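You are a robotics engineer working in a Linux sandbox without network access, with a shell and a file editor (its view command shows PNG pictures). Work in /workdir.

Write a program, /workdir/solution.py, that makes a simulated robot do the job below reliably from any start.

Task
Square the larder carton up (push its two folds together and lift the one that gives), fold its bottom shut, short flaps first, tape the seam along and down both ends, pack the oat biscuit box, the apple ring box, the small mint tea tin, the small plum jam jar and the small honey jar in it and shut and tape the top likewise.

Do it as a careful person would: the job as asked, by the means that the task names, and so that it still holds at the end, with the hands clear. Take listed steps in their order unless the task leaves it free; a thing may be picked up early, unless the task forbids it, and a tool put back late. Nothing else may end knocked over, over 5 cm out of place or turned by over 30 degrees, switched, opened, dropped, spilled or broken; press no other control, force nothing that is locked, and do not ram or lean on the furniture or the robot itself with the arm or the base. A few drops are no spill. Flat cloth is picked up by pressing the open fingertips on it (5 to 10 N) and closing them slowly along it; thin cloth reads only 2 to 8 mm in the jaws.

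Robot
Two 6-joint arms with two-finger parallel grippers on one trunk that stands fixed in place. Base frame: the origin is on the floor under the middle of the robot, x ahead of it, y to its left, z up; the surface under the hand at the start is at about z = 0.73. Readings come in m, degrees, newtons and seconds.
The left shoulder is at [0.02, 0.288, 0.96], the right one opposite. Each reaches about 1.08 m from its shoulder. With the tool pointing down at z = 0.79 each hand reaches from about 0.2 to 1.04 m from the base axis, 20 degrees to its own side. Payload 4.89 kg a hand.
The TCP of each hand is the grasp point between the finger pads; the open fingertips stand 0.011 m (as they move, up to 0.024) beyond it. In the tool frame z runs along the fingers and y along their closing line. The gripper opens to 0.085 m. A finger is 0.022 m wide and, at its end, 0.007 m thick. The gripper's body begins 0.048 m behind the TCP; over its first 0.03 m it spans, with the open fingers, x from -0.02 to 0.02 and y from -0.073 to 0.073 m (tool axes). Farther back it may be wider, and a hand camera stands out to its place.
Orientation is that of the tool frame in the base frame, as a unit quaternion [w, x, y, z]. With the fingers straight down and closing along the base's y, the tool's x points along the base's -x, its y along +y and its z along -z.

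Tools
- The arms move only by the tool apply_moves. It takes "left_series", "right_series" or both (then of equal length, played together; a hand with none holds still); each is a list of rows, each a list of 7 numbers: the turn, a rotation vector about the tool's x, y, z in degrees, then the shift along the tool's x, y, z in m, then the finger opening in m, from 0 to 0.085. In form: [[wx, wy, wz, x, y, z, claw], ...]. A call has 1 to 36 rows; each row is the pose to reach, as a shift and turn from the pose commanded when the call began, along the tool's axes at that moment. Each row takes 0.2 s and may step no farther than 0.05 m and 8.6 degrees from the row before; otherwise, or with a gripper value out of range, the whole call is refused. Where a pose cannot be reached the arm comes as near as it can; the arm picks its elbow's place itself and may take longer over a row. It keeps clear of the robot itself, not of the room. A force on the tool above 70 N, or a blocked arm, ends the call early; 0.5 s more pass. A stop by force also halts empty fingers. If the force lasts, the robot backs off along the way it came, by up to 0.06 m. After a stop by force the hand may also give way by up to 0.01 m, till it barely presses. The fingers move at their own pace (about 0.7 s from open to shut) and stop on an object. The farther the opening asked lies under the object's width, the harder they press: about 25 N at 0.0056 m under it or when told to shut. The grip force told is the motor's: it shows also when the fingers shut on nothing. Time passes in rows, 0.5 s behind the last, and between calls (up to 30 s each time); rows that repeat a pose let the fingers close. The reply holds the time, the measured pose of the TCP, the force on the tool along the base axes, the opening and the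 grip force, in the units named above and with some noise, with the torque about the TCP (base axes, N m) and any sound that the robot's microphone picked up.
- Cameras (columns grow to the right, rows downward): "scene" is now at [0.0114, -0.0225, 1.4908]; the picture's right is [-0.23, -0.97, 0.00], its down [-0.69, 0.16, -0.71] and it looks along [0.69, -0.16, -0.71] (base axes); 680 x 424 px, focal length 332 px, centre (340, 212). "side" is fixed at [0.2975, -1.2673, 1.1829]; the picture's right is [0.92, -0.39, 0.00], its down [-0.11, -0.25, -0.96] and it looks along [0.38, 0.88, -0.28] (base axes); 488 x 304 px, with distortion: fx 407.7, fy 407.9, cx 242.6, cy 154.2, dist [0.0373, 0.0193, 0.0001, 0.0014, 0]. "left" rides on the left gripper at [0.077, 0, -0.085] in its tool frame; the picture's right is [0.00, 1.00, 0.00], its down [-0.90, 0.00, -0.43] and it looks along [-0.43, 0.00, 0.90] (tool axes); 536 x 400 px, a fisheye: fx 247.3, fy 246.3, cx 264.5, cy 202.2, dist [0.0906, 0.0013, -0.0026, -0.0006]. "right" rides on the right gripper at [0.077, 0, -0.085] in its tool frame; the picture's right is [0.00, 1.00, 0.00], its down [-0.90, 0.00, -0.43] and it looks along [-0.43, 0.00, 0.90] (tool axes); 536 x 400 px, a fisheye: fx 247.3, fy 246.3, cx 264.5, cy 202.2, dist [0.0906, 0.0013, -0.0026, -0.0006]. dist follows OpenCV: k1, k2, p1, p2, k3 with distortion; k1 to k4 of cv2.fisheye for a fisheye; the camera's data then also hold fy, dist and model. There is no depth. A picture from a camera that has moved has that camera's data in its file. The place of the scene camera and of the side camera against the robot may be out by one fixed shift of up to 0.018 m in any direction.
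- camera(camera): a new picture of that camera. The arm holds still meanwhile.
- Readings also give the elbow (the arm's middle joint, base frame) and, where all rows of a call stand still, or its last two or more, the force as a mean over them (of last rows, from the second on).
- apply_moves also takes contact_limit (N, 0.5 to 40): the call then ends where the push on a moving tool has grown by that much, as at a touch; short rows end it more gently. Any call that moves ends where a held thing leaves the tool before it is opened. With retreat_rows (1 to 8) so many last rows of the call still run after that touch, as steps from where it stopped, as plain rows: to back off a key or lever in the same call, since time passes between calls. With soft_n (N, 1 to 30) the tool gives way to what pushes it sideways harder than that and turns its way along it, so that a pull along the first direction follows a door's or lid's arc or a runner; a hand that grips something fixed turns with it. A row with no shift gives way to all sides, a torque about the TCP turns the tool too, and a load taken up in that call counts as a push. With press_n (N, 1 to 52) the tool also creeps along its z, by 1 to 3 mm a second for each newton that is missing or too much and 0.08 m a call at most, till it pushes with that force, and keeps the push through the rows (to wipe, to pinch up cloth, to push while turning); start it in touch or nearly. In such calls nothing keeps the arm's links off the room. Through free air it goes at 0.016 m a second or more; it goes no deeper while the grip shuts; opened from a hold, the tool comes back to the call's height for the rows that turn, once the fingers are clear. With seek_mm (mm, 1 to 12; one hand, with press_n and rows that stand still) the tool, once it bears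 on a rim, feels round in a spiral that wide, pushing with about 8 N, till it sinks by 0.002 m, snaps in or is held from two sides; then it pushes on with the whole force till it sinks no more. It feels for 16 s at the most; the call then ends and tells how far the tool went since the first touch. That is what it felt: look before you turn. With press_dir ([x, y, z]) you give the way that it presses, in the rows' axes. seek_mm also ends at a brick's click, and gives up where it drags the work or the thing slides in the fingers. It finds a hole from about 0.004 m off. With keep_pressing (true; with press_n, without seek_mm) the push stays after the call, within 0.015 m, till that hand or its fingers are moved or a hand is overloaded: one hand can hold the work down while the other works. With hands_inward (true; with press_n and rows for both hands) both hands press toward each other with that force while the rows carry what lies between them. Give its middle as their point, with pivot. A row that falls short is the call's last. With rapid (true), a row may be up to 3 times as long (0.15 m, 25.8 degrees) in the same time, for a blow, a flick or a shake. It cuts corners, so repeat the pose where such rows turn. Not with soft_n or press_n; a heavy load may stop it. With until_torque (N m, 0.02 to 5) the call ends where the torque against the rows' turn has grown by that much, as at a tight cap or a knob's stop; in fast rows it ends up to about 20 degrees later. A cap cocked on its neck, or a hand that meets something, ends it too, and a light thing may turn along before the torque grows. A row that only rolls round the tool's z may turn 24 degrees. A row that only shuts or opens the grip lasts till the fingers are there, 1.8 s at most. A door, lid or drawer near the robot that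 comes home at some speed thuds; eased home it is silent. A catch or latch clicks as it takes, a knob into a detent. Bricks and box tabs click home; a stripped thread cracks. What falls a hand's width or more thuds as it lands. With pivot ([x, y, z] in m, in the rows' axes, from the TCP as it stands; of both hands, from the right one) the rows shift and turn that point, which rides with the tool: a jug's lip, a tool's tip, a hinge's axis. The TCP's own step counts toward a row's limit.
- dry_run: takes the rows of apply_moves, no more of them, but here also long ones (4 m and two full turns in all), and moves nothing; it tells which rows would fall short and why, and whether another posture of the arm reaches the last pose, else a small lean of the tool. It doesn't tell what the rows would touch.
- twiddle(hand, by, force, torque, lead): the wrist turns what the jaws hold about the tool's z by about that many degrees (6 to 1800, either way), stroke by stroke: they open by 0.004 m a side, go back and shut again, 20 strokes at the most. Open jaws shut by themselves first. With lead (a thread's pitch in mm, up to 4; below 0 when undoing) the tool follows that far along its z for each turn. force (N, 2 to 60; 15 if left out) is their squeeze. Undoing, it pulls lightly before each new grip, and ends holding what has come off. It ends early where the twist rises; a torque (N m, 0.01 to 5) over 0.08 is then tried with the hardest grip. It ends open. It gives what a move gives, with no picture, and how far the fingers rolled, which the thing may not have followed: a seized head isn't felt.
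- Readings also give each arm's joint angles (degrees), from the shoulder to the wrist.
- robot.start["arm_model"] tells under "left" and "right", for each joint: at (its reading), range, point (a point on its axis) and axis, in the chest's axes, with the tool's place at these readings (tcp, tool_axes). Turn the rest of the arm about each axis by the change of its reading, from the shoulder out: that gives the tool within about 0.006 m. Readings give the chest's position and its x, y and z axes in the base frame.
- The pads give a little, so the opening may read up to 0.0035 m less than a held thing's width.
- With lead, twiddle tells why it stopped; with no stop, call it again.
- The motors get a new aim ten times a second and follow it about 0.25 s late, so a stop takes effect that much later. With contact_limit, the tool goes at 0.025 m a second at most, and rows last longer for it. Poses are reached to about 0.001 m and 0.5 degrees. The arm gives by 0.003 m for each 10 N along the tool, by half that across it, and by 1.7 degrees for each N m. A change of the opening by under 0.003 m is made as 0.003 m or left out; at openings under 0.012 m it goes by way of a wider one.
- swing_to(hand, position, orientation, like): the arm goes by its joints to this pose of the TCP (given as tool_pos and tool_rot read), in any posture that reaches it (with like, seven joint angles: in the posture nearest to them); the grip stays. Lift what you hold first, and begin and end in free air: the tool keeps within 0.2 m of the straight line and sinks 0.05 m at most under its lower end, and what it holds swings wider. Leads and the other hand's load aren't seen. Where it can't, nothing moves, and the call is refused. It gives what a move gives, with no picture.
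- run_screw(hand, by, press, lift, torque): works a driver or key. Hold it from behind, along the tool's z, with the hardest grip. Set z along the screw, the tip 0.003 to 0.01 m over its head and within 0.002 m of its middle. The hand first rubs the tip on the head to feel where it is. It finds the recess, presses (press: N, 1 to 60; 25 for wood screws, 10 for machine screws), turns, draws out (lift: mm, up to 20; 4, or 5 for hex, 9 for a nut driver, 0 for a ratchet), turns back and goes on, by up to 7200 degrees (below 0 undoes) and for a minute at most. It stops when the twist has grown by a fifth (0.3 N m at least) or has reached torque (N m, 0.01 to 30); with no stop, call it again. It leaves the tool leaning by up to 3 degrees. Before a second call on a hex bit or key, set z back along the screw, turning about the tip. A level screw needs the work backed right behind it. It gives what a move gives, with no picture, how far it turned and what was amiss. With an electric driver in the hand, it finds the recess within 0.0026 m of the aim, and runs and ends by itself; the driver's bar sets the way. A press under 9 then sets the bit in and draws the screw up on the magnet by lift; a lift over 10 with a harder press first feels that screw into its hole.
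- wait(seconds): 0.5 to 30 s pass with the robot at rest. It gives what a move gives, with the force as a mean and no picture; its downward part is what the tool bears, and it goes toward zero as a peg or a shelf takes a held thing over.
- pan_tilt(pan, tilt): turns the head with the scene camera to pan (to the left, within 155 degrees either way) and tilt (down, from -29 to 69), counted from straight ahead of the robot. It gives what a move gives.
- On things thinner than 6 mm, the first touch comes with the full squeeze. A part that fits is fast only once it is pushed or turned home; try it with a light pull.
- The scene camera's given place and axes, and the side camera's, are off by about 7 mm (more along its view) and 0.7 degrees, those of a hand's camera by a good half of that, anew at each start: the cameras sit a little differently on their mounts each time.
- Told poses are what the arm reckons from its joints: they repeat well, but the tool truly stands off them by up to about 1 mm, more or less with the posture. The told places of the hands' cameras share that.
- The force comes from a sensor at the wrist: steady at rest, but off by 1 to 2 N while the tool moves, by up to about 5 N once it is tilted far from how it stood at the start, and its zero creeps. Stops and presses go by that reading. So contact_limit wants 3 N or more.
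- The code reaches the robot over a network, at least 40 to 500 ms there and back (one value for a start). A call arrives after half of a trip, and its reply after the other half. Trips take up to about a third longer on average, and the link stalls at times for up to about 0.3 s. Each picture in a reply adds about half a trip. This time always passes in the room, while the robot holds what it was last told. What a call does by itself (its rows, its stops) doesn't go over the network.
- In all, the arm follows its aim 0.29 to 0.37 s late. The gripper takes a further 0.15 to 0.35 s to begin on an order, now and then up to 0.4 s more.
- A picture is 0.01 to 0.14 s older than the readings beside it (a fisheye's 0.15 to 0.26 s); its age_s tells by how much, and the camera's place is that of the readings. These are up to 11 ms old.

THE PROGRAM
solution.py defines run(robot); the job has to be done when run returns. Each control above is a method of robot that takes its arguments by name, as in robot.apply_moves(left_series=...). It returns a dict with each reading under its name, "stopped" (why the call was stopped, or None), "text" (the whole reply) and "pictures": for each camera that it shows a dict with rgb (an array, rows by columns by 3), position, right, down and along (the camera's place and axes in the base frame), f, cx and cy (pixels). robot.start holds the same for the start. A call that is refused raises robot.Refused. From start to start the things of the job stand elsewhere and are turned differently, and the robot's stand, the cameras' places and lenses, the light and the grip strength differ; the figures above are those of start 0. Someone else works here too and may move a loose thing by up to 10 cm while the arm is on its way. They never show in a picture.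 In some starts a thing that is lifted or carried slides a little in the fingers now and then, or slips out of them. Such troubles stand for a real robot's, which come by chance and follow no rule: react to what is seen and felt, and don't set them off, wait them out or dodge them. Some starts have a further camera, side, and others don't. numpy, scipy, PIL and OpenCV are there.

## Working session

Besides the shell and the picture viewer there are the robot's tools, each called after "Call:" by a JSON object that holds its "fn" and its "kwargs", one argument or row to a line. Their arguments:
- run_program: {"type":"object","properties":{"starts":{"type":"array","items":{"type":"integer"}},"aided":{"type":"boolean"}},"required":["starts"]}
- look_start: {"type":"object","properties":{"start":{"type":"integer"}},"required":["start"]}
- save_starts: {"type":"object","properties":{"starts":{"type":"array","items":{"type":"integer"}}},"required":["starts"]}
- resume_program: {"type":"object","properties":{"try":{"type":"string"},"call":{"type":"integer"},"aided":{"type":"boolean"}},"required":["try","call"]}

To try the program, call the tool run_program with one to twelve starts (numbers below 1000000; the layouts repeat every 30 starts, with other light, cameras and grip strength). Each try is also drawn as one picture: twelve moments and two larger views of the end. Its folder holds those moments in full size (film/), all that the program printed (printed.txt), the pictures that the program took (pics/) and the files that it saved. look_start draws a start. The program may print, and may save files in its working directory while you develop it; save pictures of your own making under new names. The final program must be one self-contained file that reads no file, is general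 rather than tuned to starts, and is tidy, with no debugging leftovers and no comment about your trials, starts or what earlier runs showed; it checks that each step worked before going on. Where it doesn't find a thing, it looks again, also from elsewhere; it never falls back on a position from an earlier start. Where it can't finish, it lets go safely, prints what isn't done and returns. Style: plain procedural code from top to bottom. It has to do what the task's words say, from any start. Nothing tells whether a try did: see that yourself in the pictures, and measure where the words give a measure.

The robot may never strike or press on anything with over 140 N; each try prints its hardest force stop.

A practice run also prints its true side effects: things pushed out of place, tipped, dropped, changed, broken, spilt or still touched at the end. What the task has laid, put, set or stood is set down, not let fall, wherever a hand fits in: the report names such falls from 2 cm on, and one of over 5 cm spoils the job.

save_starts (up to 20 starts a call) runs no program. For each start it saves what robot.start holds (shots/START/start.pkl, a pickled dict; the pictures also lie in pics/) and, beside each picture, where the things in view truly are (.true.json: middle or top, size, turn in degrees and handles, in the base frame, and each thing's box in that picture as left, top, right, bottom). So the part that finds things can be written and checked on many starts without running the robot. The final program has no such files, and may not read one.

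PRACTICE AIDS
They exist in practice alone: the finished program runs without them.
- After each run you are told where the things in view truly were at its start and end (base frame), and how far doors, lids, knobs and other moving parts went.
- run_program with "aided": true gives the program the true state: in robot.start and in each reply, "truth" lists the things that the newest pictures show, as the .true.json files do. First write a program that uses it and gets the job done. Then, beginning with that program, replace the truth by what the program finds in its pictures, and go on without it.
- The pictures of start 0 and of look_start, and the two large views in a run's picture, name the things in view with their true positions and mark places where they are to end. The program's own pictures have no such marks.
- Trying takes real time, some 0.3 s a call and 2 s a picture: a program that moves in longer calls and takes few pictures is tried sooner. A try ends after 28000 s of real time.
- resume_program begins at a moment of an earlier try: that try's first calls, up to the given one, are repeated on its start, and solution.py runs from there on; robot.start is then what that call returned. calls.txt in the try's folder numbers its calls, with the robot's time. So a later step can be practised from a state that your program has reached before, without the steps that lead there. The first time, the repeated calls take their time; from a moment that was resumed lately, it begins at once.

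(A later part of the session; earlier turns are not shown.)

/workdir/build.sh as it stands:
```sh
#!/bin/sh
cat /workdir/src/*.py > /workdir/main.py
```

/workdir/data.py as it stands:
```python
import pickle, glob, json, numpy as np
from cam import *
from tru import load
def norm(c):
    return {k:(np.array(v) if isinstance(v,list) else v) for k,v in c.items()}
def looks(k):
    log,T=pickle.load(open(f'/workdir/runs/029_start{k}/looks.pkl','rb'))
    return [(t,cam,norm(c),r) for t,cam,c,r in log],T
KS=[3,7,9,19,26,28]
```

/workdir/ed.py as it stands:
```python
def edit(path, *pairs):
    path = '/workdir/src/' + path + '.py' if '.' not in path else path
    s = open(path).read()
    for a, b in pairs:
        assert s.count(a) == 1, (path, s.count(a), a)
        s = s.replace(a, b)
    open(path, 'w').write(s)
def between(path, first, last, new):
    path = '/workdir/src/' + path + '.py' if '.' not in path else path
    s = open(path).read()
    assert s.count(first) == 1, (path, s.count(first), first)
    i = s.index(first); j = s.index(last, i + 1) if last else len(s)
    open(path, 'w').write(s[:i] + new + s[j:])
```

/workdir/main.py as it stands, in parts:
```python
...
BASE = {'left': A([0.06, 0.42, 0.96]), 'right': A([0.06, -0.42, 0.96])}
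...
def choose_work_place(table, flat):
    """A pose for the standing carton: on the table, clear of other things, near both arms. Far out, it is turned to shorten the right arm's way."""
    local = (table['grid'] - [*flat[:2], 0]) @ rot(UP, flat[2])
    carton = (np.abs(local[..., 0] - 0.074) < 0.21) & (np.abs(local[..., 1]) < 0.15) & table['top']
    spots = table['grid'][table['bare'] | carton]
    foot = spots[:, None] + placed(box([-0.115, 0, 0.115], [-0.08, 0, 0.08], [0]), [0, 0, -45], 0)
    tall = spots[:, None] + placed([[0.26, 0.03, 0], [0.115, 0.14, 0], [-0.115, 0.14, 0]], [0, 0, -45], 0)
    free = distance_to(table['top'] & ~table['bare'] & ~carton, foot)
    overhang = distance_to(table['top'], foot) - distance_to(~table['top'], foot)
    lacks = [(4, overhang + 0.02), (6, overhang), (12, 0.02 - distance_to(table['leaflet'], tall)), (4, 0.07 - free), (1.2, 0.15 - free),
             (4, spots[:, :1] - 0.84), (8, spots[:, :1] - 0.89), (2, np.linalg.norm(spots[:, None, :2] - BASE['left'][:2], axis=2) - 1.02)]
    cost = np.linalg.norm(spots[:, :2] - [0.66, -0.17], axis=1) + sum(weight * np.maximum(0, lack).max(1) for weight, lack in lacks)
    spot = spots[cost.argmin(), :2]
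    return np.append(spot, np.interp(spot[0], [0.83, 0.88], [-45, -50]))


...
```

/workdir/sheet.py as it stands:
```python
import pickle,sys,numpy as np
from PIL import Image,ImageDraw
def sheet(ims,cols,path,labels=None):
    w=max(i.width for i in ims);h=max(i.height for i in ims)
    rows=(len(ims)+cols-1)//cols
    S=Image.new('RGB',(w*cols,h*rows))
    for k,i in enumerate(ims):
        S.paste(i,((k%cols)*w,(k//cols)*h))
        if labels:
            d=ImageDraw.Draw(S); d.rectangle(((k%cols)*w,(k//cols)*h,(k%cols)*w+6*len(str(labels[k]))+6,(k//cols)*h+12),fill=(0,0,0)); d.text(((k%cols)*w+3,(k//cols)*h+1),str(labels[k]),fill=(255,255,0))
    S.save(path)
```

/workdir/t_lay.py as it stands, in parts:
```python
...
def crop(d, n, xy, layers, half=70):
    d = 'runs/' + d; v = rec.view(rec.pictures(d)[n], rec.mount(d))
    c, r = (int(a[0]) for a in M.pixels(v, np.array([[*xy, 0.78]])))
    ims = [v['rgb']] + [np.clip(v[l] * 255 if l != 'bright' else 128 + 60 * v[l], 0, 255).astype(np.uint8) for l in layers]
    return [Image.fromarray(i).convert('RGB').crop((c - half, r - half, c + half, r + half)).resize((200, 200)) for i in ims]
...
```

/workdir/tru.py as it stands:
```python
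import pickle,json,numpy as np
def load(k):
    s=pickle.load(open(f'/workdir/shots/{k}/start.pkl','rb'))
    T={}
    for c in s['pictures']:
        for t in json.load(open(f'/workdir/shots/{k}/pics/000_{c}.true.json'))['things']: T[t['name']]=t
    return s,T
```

```bash
cd /workdir; python - <<'E'
from ed import *
edit('c_find',
("""    lacks = [(4, overhang""", """    stretch = np.linalg.norm(spots[:, None, :2] - BASE['left'][:2], axis=2)
    lacks = [(4, overhang"""),
("(2, np.linalg.norm(spots[:, None, :2] - BASE['left'][:2], axis=2) - 1.02)]", "(2, stretch - 1.02), (8, stretch - 1.1)]"))
E
./build.sh; python fake.py 7 26 12 3
```

```text
--- 7 work [  0.87  -0.33 -49.  ] t=1137 cpu=6 5
       square the carton up left knuckle plum 4 touch_down:654
--- 26 work [  0.89  -0.3  -50.  ] t=1302 cpu=8 8 min:l(0, 40, 0, 0.02)
--- 12 work [  0.74  -0.35 -45.  ] t=1137 cpu=6 5
--- 3 work [  0.84  -0.17 -46.  ] t=1357 cpu=9 10
```

Call:
{"fn": "run_program", "kwargs": {
  "starts": [7,26,13,2,6,12,21,25],
  "aided": true
}}

```text
start 7: the program ran to its end; ended at 1878 s after 313 calls; force stops 0; side effects: lp oats was dropped, not set down; oat biscuit box was let fall 13 cm into its place; picture: runs/063_start7/film.png
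truly, at the start (base frame, m): larder carton middle [0.863, -0.306, 0.732], turned -95.0 degrees; oat biscuit box middle [0.87, 0.003, 0.761], turned 1.0 degrees; larder carton inside top [0.818, -0.302, 0.808], turned -95.0 degrees; apple ring box middle [0.847, 0.093, 0.765], turned 1.0 degrees; small mint tea tin middle [0.766, 0.002, 0.774], turned 1.0 degrees; small plum jam jar middle [0.781, -0.087, 0.771], turned 1.0 degrees; small honey jar middle [0.877, -0.086, 0.771], turned 1.0 degrees; larder carton back bottom flap middle [0.76, -0.447, 0.741], turned to 0.0 degrees (shut 90.0, open 0.0); larder carton right bottom flap middle [0.761, -0.482, 0.734], turned to -0.0 degrees (shut 90.0, open 0.0); larder goods board middle [0.828, 0.003, 0.735], turned 1.0 degrees; larder carton back wall middle [0.849, -0.455, 0.741], turned to 178.0 degrees (shut 90.0, open 0.0); larder carton front bottom flap middle [0.774, -0.297, 0.732], turned to 0.0 degrees (shut 90.0, open 0.0); larder carton left bottom flap middle [0.782, -0.263, 0.738], turned to 0.0 degrees (shut 90.0, open 0.0); larder carton left wall middle [0.866, -0.271, 0.738], turned to 2.0 degrees (shut 90.0, open 0.0); larder carton back top flap middle [0.937, -0.463, 0.741], turned to 0.0 degrees (shut 90.0, open 0.0)
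truly, at the end (base frame, m): larder carton middle [0.927, -0.247, 0.782], turned -50.0 degrees; oat biscuit box middle [0.824, -0.084, 0.827], turned -1.0 degrees; larder carton inside top [0.868, -0.296, 0.738], turned -50.0 degrees; apple ring box middle [0.847, 0.093, 0.765], turned 1.0 degrees; small mint tea tin middle [0.766, 0.002, 0.774], turned 1.0 degrees; small plum jam jar middle [0.781, -0.087, 0.771], turned 0.0 degrees; small honey jar middle [0.877, -0.087, 0.771], turned 1.0 degrees
truly, parts that move: larder carton back bottom flap turns from 90 (shut) to 0 (open) degrees: 0 at the start, -6.1 to 90.3 on the way, 90.2 at the end; larder carton right bottom flap turns from 90 (shut) to 0 (open) degrees: -0 at the start, -0 to 120.7 on the way, 89.9 at the end; larder carton back wall turns from 90 (shut) to 0 (open) degrees: 178 at the start, 45 to 178 on the way, 91.3 at the end; larder carton front bottom flap turns from 90 (shut) to 0 (open) degrees: 0 at the start, -1.5 to 90.3 on the way, 90.2 at the end; larder carton left bottom flap turns from 90 (shut) to 0 (open) degrees: 0 at the start, 0 to 114.6 on the way, 89.9 at the end; larder carton left wall turns from 90 (shut) to 0 (open) degrees: 2 at the start, 2 to 135 on the way, 88.7 at the end; larder carton back top flap turns from 90 (shut) to 0 (open) degrees: 0 at the start, -5.7 to 1 on the way, -0.1 at the end; larder carton front top flap turns from 90 (shut) to 0 (open) degrees: 0 at the start, 0 to 3.6 on the way, 0.9 at the end
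#193 pack the oat biscuit box: test drop
#234 pack the oat biscuit box: the oat biscuit box cannot be gripped
#273 pack the oat biscuit box: the oat biscuit box cannot be gripped
#310 pack the oat biscuit box: the oat biscuit box cannot be gripped
GAVE UP pack the oat biscuit box

start 26: the program ran to its end; ended at 1022 s after 270 calls; force stops 0; side effects: lp apple was dropped, not set down; apple ring box was let fall 21 cm into its place; picture: runs/063_start26/film.png
truly, at the start (base frame, m): larder carton middle [0.858, -0.316, 0.732], turned -89.0 degrees; oat biscuit box middle [0.916, 0.046, 0.761], turned -178.0 degrees; larder carton inside top [0.813, -0.317, 0.808], turned -89.0 degrees; apple ring box middle [0.941, -0.043, 0.765], turned -178.0 degrees; small mint tea tin middle [1.019, 0.05, 0.774], turned -178.0 degrees; small plum jam jar middle [1.002, 0.139, 0.771], turned -178.0 degrees; small honey jar middle [0.906, 0.135, 0.771], turned -178.0 degrees; larder carton back bottom flap middle [0.77, -0.467, 0.741], turned to 0.0 degrees (shut 90.0, open 0.0); larder carton right bottom flap middle [0.775, -0.502, 0.734], turned to -0.0 degrees (shut 90.0, open 0.0); larder carton front bottom flap middle [0.769, -0.317, 0.732], turned to 0.0 degrees (shut 90.0, open 0.0); larder carton back wall middle [0.859, -0.466, 0.741], turned to 178.0 degrees (shut 90.0, open 0.0); larder carton right wall middle [0.86, -0.501, 0.734], turned to 2.0 degrees (shut 90.0, open 0.0); larder carton left bottom flap middle [0.772, -0.282, 0.738], turned to 0.0 degrees (shut 90.0, open 0.0); larder carton left wall middle [0.857, -0.281, 0.738], turned to 2.0 degrees (shut 90.0, open 0.0); larder carton back top flap middle [0.948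, -0.465, 0.741], turned to 0.0 degrees (shut 90.0, open 0.0); larder carton right top flap middle [0.945, -0.5, 0.734], turned to -0.0 degrees (shut 90.0, open 0.0)
truly, at the end (base frame, m): larder carton middle [0.926, -0.237, 0.782], turned -49.0 degrees; oat biscuit box middle [0.815, -0.267, 0.758], turned -47.0 degrees; larder carton inside top [0.868, -0.287, 0.738], turned -49.0 degrees; apple ring box middle [1.038, -0.127, 0.752], turned 139.0 degrees; small mint tea tin middle [1.019, 0.05, 0.774], turned -178.0 degrees; small plum jam jar middle [1.002, 0.139, 0.771], turned -178.0 degrees; small honey jar middle [0.906, 0.135, 0.771], turned -178.0 degrees
truly, parts that move: larder carton back bottom flap turns from 90 (shut) to 0 (open) degrees: 0 at the start, -7.9 to 90.3 on the way, 90.2 at the end; larder carton right bottom flap turns from 90 (shut) to 0 (open) degrees: -0 at the start, -0 to 112.6 on the way, 89.9 at the end; larder carton front bottom flap turns from 90 (shut) to 0 (open) degrees: 0 at the start, 0 to 90.3 on the way, 90.2 at the end; larder carton back wall turns from 90 (shut) to 0 (open) degrees: 178 at the start, 45 to 178 on the way, 91.3 at the end; larder carton right wall turns from 90 (shut) to 0 (open) degrees: 2 at the start, 2 to 135 on the way, 88.7 at the end; larder carton left bottom flap turns from 90 (shut) to 0 (open) degrees: 0 at the start, 0 to 122.7 on the way, 89.9 at the end; larder carton left wall turns from 90 (shut) to 0 (open) degrees: 2 at the start, 2 to 135 on the way, 88.7 at the end; larder carton back top flap turns from 90 (shut) to 0 (open) degrees: 0 at the start, -7.6 to 0.9 on the way, -0.2 at the end
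#193 pack the oat biscuit box: test drop
#231 pack the apple ring box: test drop
#249 pack the apple ring box: the apple ring box cannot be gripped
#258 pack the apple ring box: the apple ring box cannot be gripped
#267 pack the apple ring box: the apple ring box cannot be gripped
GAVE UP pack the apple ring box

start 13: the program ran to its end; ended at 1144 s after 327 calls; force stops 0; side effects: lp oats was dropped, not set down; oat biscuit box was let fall 19 cm into its place; small plum jam jar was let fall 5 cm into its place; picture: runs/063_start13/film.png
truly, at the start (base frame, m): larder carton middle [0.758, -0.179, 0.732], turned -99.0 degrees; oat biscuit box middle [0.738, 0.123, 0.761], turned -168.0 degrees; larder carton inside top [0.714, -0.172, 0.808], turned -99.0 degrees; apple ring box middle [0.779, 0.04, 0.765], turned -168.0 degrees; small mint tea tin middle [0.84, 0.145, 0.774], turned -168.0 degrees; small plum jam jar middle [0.807, 0.23, 0.771], turned -168.0 degrees; small honey jar middle [0.713, 0.21, 0.771], turned -168.0 degrees; larder carton back bottom flap middle [0.647, -0.313, 0.741], turned to 0.0 degrees (shut 90.0, open 0.0); larder carton front bottom flap middle [0.67, -0.165, 0.732], turned to 0.0 degrees (shut 90.0, open 0.0); larder carton left bottom flap middle [0.679, -0.131, 0.738], turned to 0.0 degrees (shut 90.0, open 0.0); larder carton right bottom flap middle [0.645, -0.349, 0.734], turned to -0.0 degrees (shut 90.0, open 0.0); larder carton back wall middle [0.735, -0.327, 0.741], turned to 178.0 degrees (shut 90.0, open 0.0); larder carton left wall middle [0.763, -0.144, 0.738], turned to 2.0 degrees (shut 90.0, open 0.0); larder goods board middle [0.779, 0.132, 0.735], turned -168.0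 degrees; larder carton back top flap middle [0.822, -0.34, 0.741], turned to 0.0 degrees (shut 90.0, open 0.0); larder carton front top flap middle [0.845, -0.192, 0.732], turned to 0.0 degrees (shut 90.0, open 0.0)
truly, at the end (base frame, m): larder carton middle [0.783, -0.135, 0.782], turned -44.0 degrees; oat biscuit box middle [0.671, -0.17, 0.758], turned 50.0 degrees; larder carton inside top [0.729, -0.19, 0.738], turned -44.0 degrees; apple ring box middle [0.744, -0.251, 0.762], turned 136.0 degrees; small mint tea tin middle [0.752, -0.165, 0.768], turned 135.0 degrees; small plum jam jar middle [0.801, 0.234, 0.771], turned -162.0 degrees; small honey jar middle [0.713, 0.21, 0.771], turned -168.0 degrees
truly, parts that move: larder carton back bottom flap turns from 90 (shut) to 0 (open) degrees: 0 at the start, -6.5 to 90.3 on the way, 90.1 at the end; larder carton front bottom flap turns from 90 (shut) to 0 (open) degrees: 0 at the start, 0 to 90.3 on the way, 90 at the end; larder carton left bottom flap turns from 90 (shut) to 0 (open) degrees: 0 at the start, 0 to 117 on the way, 89.7 at the end; larder carton right bottom flap turns from 90 (shut) to 0 (open) degrees: -0 at the start, -0 to 122.7 on the way, 89.7 at the end; larder carton back wall turns from 90 (shut) to 0 (open) degrees: 178 at the start, 45.4 to 178 on the way, 90.7 at the end; larder carton left wall turns from 90 (shut) to 0 (open) degrees: 2 at the start, 2 to 134.6 on the way, 89.3 at the end; larder carton back top flap turns from 90 (shut) to 0 (open) degrees: 0 at the start, -6.2 to 1.5 on the way, -0.2 at the end; larder carton front top flap turns from 90 (shut) to 0 (open) degrees: 0 at the start, 0 to 4 on the way, 0.6 at the end
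#189 pack the oat biscuit box: test drop
#206 pack the apple ring box: the fingers met something on the way to the apple ring box
#265 pack the plum jam jar: it slipped out of the fingers
#280 pack the plum jam jar: test drop
#297 pack the plum jam jar: the plum jam jar met something on the way into the carton
#318 pack the plum jam jar: the plum jam jar met something on the way into the carton
GAVE UP pack the plum jam jar

start 2: the program ran to its end; ended at 800 s after 242 calls; force stops 0; side effects: lp apple was dropped, not set down; lp honey was dropped, not set down; apple ring box was let fall 20 cm into its place; small honey jar was let fall 8 cm into its place; picture: runs/063_start2/film.png
truly, at the start (base frame, m): larder carton middle [0.769, -0.195, 0.732], turned -85.0 degrees; oat biscuit box middle [0.866, 0.141, 0.761], turned 29.0 degrees; larder carton inside top [0.725, -0.199, 0.808], turned -85.0 degrees; apple ring box middle [0.803, 0.21, 0.765], turned 29.0 degrees; small mint tea tin middle [0.774, 0.092, 0.774], turned 29.0 degrees; small plum jam jar middle [0.83, 0.019, 0.771], turned 29.0 degrees; small honey jar middle [0.914, 0.065, 0.771], turned 29.0 degrees; larder carton front bottom flap middle [0.681, -0.203, 0.732], turned to 0.0 degrees (shut 90.0, open 0.0); larder carton left bottom flap middle [0.682, -0.167, 0.738], turned to 0.0 degrees (shut 90.0, open 0.0); larder carton back bottom flap middle [0.695, -0.352, 0.741], turned to 0.0 degrees (shut 90.0, open 0.0); larder carton left wall middle [0.766, -0.16, 0.738], turned to 2.0 degrees (shut 90.0, open 0.0); larder carton back wall middle [0.783, -0.344, 0.741], turned to 178.0 degrees (shut 90.0, open 0.0); larder goods board middle [0.829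, 0.121, 0.735], turned 29.0 degrees; larder carton left top flap middle [0.851, -0.152, 0.738], turned to 0.0 degrees (shut 90.0, open 0.0); larder carton front top flap middle [0.858, -0.186, 0.732], turned to 0.0 degrees (shut 90.0, open 0.0); larder carton back top flap middle [0.872, -0.336, 0.741], turned to 0.0 degrees (shut 90.0, open 0.0)
truly, at the end (base frame, m): larder carton middle [0.851, -0.172, 0.782], turned -45.0 degrees; oat biscuit box middle [0.866, 0.141, 0.761], turned 29.0 degrees; larder carton inside top [0.797, -0.227, 0.738], turned -45.0 degrees; apple ring box middle [0.758, 0.001, 0.759], turned 58.0 degrees; small mint tea tin middle [0.774, 0.092, 0.774], turned 29.0 degrees; small plum jam jar middle [0.83, 0.019, 0.771], turned 29.0 degrees; small honey jar middle [0.908, 0.054, 0.771], turned 29.0 degrees
truly, parts that move: larder carton front bottom flap turns from 90 (shut) to 0 (open) degrees: 0 at the start, 0 to 90.3 on the way, 90.2 at the end; larder carton left bottom flap turns from 90 (shut) to 0 (open) degrees: 0 at the start, 0 to 133.5 on the way, 89.9 at the end; larder carton back bottom flap turns from 90 (shut) to 0 (open) degrees: 0 at the start, -7.2 to 90.3 on the way, 90.2 at the end; larder carton left wall turns from 90 (shut) to 0 (open) degrees: 2 at the start, 2 to 135 on the way, 89 at the end; larder carton back wall turns from 90 (shut) to 0 (open) degrees: 178 at the start, 45 to 178 on the way, 91 at the end; larder carton left top flap turns from 90 (shut) to 0 (open) degrees: 0 at the start, 0 to 0 on the way, -0 at the end; larder carton front top flap turns from 90 (shut) to 0 (open) degrees: 0 at the start, 0 to 3.6 on the way, 1.3 at the end; larder carton back top flap turns from 90 (shut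) to 0 (open) degrees: 0 at the start, -7.7 to 1 on the way, -0.1 at the end
#191 pack the oat biscuit box: test drop
#211 pack the oat biscuit box: test drop
#224 pack the oat biscuit box: the apple ring box is no longer where it was
#237 pack the oat biscuit box: the apple ring box is no longer where it was
GAVE UP pack the oat biscuit box

start 6: the program ran to its end; ended at 1777 s after 528 calls; force stops 0; side effects: none; picture: runs/063_start6/film.png
truly, at the start (base frame, m): larder carton middle [0.74, -0.135, 0.732], turned -90.0 degrees; oat biscuit box middle [0.851, 0.246, 0.761], turned 142.0 degrees; larder carton inside top [0.695, -0.135, 0.808], turned -90.0 degrees; apple ring box middle [0.813, 0.161, 0.765], turned 142.0 degrees; small mint tea tin middle [0.933, 0.182, 0.774], turned 142.0 degrees; small plum jam jar middle [0.977, 0.261, 0.771], turned 142.0 degrees; small honey jar middle [0.901, 0.32, 0.771], turned 142.0 degrees; larder carton back bottom flap middle [0.651, -0.285, 0.741], turned to 0.0 degrees (shut 90.0, open 0.0); larder carton right bottom flap middle [0.655, -0.32, 0.734], turned to -0.0 degrees (shut 90.0, open 0.0); larder carton front bottom flap middle [0.651, -0.135, 0.732], turned to 0.0 degrees (shut 90.0, open 0.0); larder carton left bottom flap middle [0.655, -0.1, 0.738], turned to 0.0 degrees (shut 90.0, open 0.0); larder carton back wall middle [0.74, -0.285, 0.741], turned to 178.0 degrees (shut 90.0, open 0.0); larder carton left wall middle [0.74, -0.1, 0.738], turned to 2.0 degrees (shut 90.0, open 0.0); larder carton back top flap middle [0.829, -0.285, 0.741], turned to 0.0 degrees (shut 90.0, open 0.0); larder carton front top flap middle [0.829, -0.135, 0.732], turned to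 0.0 degrees (shut 90.0, open 0.0); larder carton left top flap middle [0.825, -0.1, 0.738], turned to 0.0 degrees (shut 90.0, open 0.0)
truly, at the end (base frame, m): larder carton middle [0.776, -0.099, 0.782], turned -44.0 degrees; oat biscuit box middle [0.663, -0.146, 0.758], turned -50.0 degrees; larder carton inside top [0.722, -0.154, 0.738], turned -44.0 degrees; apple ring box middle [0.731, -0.223, 0.762], turned 136.0 degrees; small mint tea tin middle [0.749, -0.127, 0.759], turned 47.0 degrees; small plum jam jar middle [0.699, -0.085, 0.768], turned -122.0 degrees; small honey jar middle [0.799, -0.173, 0.763], turned 45.0 degrees
truly, parts that move: larder carton back bottom flap turns from 90 (shut) to 0 (open) degrees: 0 at the start, -7.4 to 90.3 on the way, 90 at the end; larder carton right bottom flap turns from 90 (shut) to 0 (open) degrees: -0 at the start, -0 to 112.4 on the way, 89.7 at the end; larder carton front bottom flap turns from 90 (shut) to 0 (open) degrees: 0 at the start, 0 to 90.3 on the way, 90 at the end; larder carton left bottom flap turns from 90 (shut) to 0 (open) degrees: 0 at the start, 0 to 130.2 on the way, 89.7 at the end; larder carton back wall turns from 90 (shut) to 0 (open) degrees: 178 at the start, 45 to 178 on the way, 90.8 at the end; larder carton left wall turns from 90 (shut) to 0 (open) degrees: 2 at the start, 2 to 135 on the way, 89.2 at the end; larder carton back top flap turns from 90 (shut) to 0 (open) degrees: 0 at the start, -7.4 to 90.3 on the way, 90.3 at the end; larder carton front top flap turns from 90 (shut) to 0 (open) degrees: 0 at the start, 0 to 90.3 on the way, 90.3 at the end
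#191 pack the oat biscuit box: test drop
#226 pack the apple ring box: the fingers met something on the way to the apple ring box
#244 pack the apple ring box: test drop
#296 pack the mint tea tin: test drop
#353 pack the plum jam jar: test drop
#389 pack the honey jar: test drop
DONE 1776.8

start 12: the program ran to its end; ended at 1670 s after 361 calls; force stops 0; side effects: lp apple was dropped, not set down; apple ring box was let fall 18 cm into its place; picture: runs/063_start12/film.png
truly, at the start (base frame, m): larder carton middle [0.74, -0.285, 0.732], turned -90.0 degrees; oat biscuit box middle [0.73, -0.061, 0.761], turned -105.0 degrees; larder carton inside top [0.695, -0.285, 0.808], turned -90.0 degrees; apple ring box middle [0.823, -0.062, 0.765], turned -105.0 degrees; small mint tea tin middle [0.757, 0.04, 0.774], turned -105.0 degrees; small plum jam jar middle [0.666, 0.049, 0.771], turned -105.0 degrees; small honey jar middle [0.642, -0.044, 0.771], turned -105.0 degrees; larder goods board middle [0.741, -0.02, 0.735], turned -105.0 degrees; larder carton back bottom flap middle [0.651, -0.435, 0.741], turned to 0.0 degrees (shut 90.0, open 0.0); larder carton right bottom flap middle [0.655, -0.47, 0.734], turned to -0.0 degrees (shut 90.0, open 0.0); larder carton back wall middle [0.74, -0.435, 0.741], turned to 178.0 degrees (shut 90.0, open 0.0); larder carton front bottom flap middle [0.651, -0.285, 0.732], turned to 0.0 degrees (shut 90.0, open 0.0); larder carton left bottom flap middle [0.655, -0.25, 0.738], turned to 0.0 degrees (shut 90.0, open 0.0); larder carton back top flap middle [0.829, -0.435, 0.741], turned to 0.0 degrees (shut 90.0, open 0.0); larder carton left wall middle [0.74, -0.25, 0.738], turned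 to 2.0 degrees (shut 90.0, open 0.0); larder carton front top flap middle [0.829, -0.285, 0.732], turned to 0.0 degrees (shut 90.0, open 0.0)
truly, at the end (base frame, m): larder carton middle [0.783, -0.265, 0.782], turned -45.0 degrees; oat biscuit box middle [0.672, -0.307, 0.758], turned 129.0 degrees; larder carton inside top [0.729, -0.319, 0.738], turned -45.0 degrees; apple ring box middle [0.755, -0.312, 0.781], turned 45.0 degrees; small mint tea tin middle [0.757, 0.04, 0.774], turned -105.0 degrees; small plum jam jar middle [0.666, 0.049, 0.771], turned -105.0 degrees; small honey jar middle [0.642, -0.044, 0.771], turned -105.0 degrees; larder carton back top flap middle [0.675, -0.374, 0.871], turned to -0.1 degrees (shut 90.0, open 0.0)
truly, parts that move: larder carton back bottom flap turns from 90 (shut) to 0 (open) degrees: 0 at the start, -7.6 to 90.3 on the way, 90.2 at the end; larder carton right bottom flap turns from 90 (shut) to 0 (open) degrees: -0 at the start, -0 to 116.2 on the way, 89.9 at the end; larder carton back wall turns from 90 (shut) to 0 (open) degrees: 178 at the start, 45 to 178 on the way, 90.2 at the end; larder carton front bottom flap turns from 90 (shut) to 0 (open) degrees: 0 at the start, -1.7 to 90.3 on the way, 90.2 at the end; larder carton left bottom flap turns from 90 (shut) to 0 (open) degrees: 0 at the start, 0 to 122.5 on the way, 89.9 at the end; larder carton back top flap turns from 90 (shut) to 0 (open) degrees: 0 at the start, -5.5 to 3.9 on the way, -0.1 at the end; larder carton left wall turns from 90 (shut) to 0 (open) degrees: 2 at the start, 2 to 135 on the way, 89.8 at the end; larder carton front top flap turns from 90 (shut) to 0 (open) degrees: 0 at the start, -0.2 to 2.6 on the way, 0.5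 at the end
#28 square the carton up: the carton had to be pushed clear of its neighbours first
#214 pack the oat biscuit box: test drop
#250 pack the apple ring box: test drop
#285 pack the apple ring box: the apple ring box is not to be seen
#321 pack the apple ring box: the apple ring box is not to be seen
#356 pack the apple ring box: the apple ring box is not to be seen
GAVE UP pack the apple ring box

start 21: the program ran to its end; ended at 1714 s after 527 calls; force stops 0; side effects: none; picture: runs/063_start21/film.png
truly, at the start (base frame, m): larder carton middle [0.855, -0.129, 0.732], turned -98.0 degrees; oat biscuit box middle [0.944, 0.298, 0.761], turned 31.0 degrees; larder carton inside top [0.811, -0.122, 0.808], turned -98.0 degrees; apple ring box middle [0.878, 0.364, 0.765], turned 31.0 degrees; small mint tea tin middle [0.854, 0.245, 0.774], turned 31.0 degrees; small plum jam jar middle [0.912, 0.175, 0.771], turned 31.0 degrees; small honey jar middle [0.995, 0.224, 0.771], turned 31.0 degrees; larder goods board middle [0.907, 0.277, 0.735], turned 31.0 degrees; larder carton back bottom flap middle [0.746, -0.265, 0.741], turned to 0.0 degrees (shut 90.0, open 0.0); larder carton right bottom flap middle [0.745, -0.3, 0.734], turned to -0.0 degrees (shut 90.0, open 0.0); larder carton front bottom flap middle [0.767, -0.116, 0.732], turned to 0.0 degrees (shut 90.0, open 0.0); larder carton back wall middle [0.834, -0.277, 0.741], turned to 178.0 degrees (shut 90.0, open 0.0); larder carton left bottom flap middle [0.775, -0.082, 0.738], turned to 0.0 degrees (shut 90.0, open 0.0); larder carton left wall middle [0.86, -0.094, 0.738], turned to 2.0 degrees (shut 90.0, open 0.0); larder carton back top flap middle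 [0.922, -0.289, 0.741], turned to 0.0 degrees (shut 90.0, open 0.0)
truly, at the end (base frame, m): larder carton middle [0.888, -0.098, 0.782], turned -46.0 degrees; oat biscuit box middle [0.765, -0.145, 0.758], turned 131.0 degrees; larder carton inside top [0.833, -0.151, 0.738], turned -46.0 degrees; apple ring box middle [0.837, -0.217, 0.762], turned -47.0 degrees; small mint tea tin middle [0.864, -0.119, 0.759], turned -45.0 degrees; small plum jam jar middle [0.815, -0.071, 0.763], turned 43.0 degrees; small honey jar middle [0.908, -0.174, 0.763], turned 44.0 degrees
truly, parts that move: larder carton back bottom flap turns from 90 (shut) to 0 (open) degrees: 0 at the start, -8.1 to 90.3 on the way, 90 at the end; larder carton right bottom flap turns from 90 (shut) to 0 (open) degrees: -0 at the start, -0 to 110.7 on the way, 89.7 at the end; larder carton front bottom flap turns from 90 (shut) to 0 (open) degrees: 0 at the start, 0 to 90.3 on the way, 90 at the end; larder carton back wall turns from 90 (shut) to 0 (open) degrees: 178 at the start, 45 to 178 on the way, 90.8 at the end; larder carton left bottom flap turns from 90 (shut) to 0 (open) degrees: 0 at the start, 0 to 130.3 on the way, 89.7 at the end; larder carton left wall turns from 90 (shut) to 0 (open) degrees: 2 at the start, 2 to 135 on the way, 89.2 at the end; larder carton back top flap turns from 90 (shut) to 0 (open) degrees: 0 at the start, -7.3 to 90.3 on the way, 90.2 at the end; larder carton front top flap turns from 90 (shut) to 0 (open) degrees: 0 at the start, -0.1 to 90.3 on the way, 90.3 at the end
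#199 pack the oat biscuit box: test drop
#238 pack the apple ring box: test drop
#289 pack the mint tea tin: test drop
#328 pack the plum jam jar: test drop
#390 pack the honey jar: test drop
DONE 1714.0

start 25: the program ran to its end; ended at 1719 s after 299 calls; force stops 0; side effects: lp oats was dropped, not set down; oat biscuit box was let fall 18 cm into its place; picture: runs/063_start25/film.png
truly, at the start (base frame, m): larder carton middle [0.709, -0.201, 0.732], turned -85.0 degrees; oat biscuit box middle [0.861, 0.086, 0.761], turned -14.0 degrees; larder carton inside top [0.665, -0.206, 0.808], turned -85.0 degrees; apple ring box middle [0.862, 0.179, 0.765], turned -14.0 degrees; small mint tea tin middle [0.76, 0.112, 0.774], turned -14.0 degrees; small plum jam jar middle [0.751, 0.022, 0.771], turned -14.0 degrees; small honey jar middle [0.844, -0.002, 0.771], turned -14.0 degrees; larder goods board middle [0.82, 0.097, 0.735], turned -14.0 degrees; larder carton back bottom flap middle [0.635, -0.359, 0.741], turned to 0.0 degrees (shut 90.0, open 0.0); larder carton right bottom flap middle [0.642, -0.394, 0.734], turned to -0.0 degrees (shut 90.0, open 0.0); larder carton front bottom flap middle [0.621, -0.21, 0.732], turned to 0.1 degrees (shut 90.0, open 0.0); larder carton back wall middle [0.723, -0.351, 0.741], turned to 178.0 degrees (shut 90.0, open 0.0); larder carton left bottom flap middle [0.621, -0.174, 0.738], turned to 0.0 degrees (shut 90.0, open 0.0); larder carton right wall middle [0.727, -0.386, 0.734], turned to 2.0 degrees (shut 90.0, open 0.0); larder carton left wall middle [0.706, -0.166, 0.738], turned to 2.0 degrees (shut 90.0, open 0.0); larder carton back top flap middle [0.812, -0.342, 0.741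], turned to 0.0 degrees (shut 90.0, open 0.0)
truly, at the end (base frame, m): larder carton middle [0.732, -0.191, 0.782], turned -45.0 degrees; oat biscuit box middle [0.728, -0.118, 0.777], turned 125.0 degrees; larder carton inside top [0.678, -0.246, 0.738], turned -45.0 degrees; apple ring box middle [0.862, 0.179, 0.765], turned -14.0 degrees; small mint tea tin middle [0.76, 0.112, 0.774], turned -14.0 degrees; small plum jam jar middle [0.751, 0.022, 0.771], turned -14.0 degrees; small honey jar middle [0.844, -0.002, 0.771], turned -14.0 degrees; larder carton back top flap middle [0.625, -0.302, 0.871], turned to -0.1 degrees (shut 90.0, open 0.0)
truly, parts that move: larder carton back bottom flap turns from 90 (shut) to 0 (open) degrees: 0 at the start, -6.4 to 90.3 on the way, 90.2 at the end; larder carton right bottom flap turns from 90 (shut) to 0 (open) degrees: -0 at the start, -0.1 to 113.3 on the way, 89.9 at the end; larder carton front bottom flap turns from 90 (shut) to 0 (open) degrees: 0.1 at the start, 0.1 to 90.3 on the way, 90.2 at the end; larder carton back wall turns from 90 (shut) to 0 (open) degrees: 178 at the start, 45 to 178 on the way, 90.9 at the end; larder carton left bottom flap turns from 90 (shut) to 0 (open) degrees: 0 at the start, 0 to 128.9 on the way, 89.9 at the end; larder carton right wall turns from 90 (shut) to 0 (open) degrees: 2 at the start, 2 to 135 on the way, 89.1 at the end; larder carton left wall turns from 90 (shut) to 0 (open) degrees: 2 at the start, 2 to 135 on the way, 89.1 at the end; larder carton back top flap turns from 90 (shut) to 0 (open) degrees: 0 at the start, -3.2 to 0.9 on the way, -0.1 at the end
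#191 pack the oat biscuit box: test drop
#237 pack the oat biscuit box: the oat biscuit box is not to be seen
#285 pack the oat biscuit box: the oat biscuit box is not to be seen
#294 pack the oat biscuit box: the right hand cannot reach
GAVE UP pack the oat biscuit box
```

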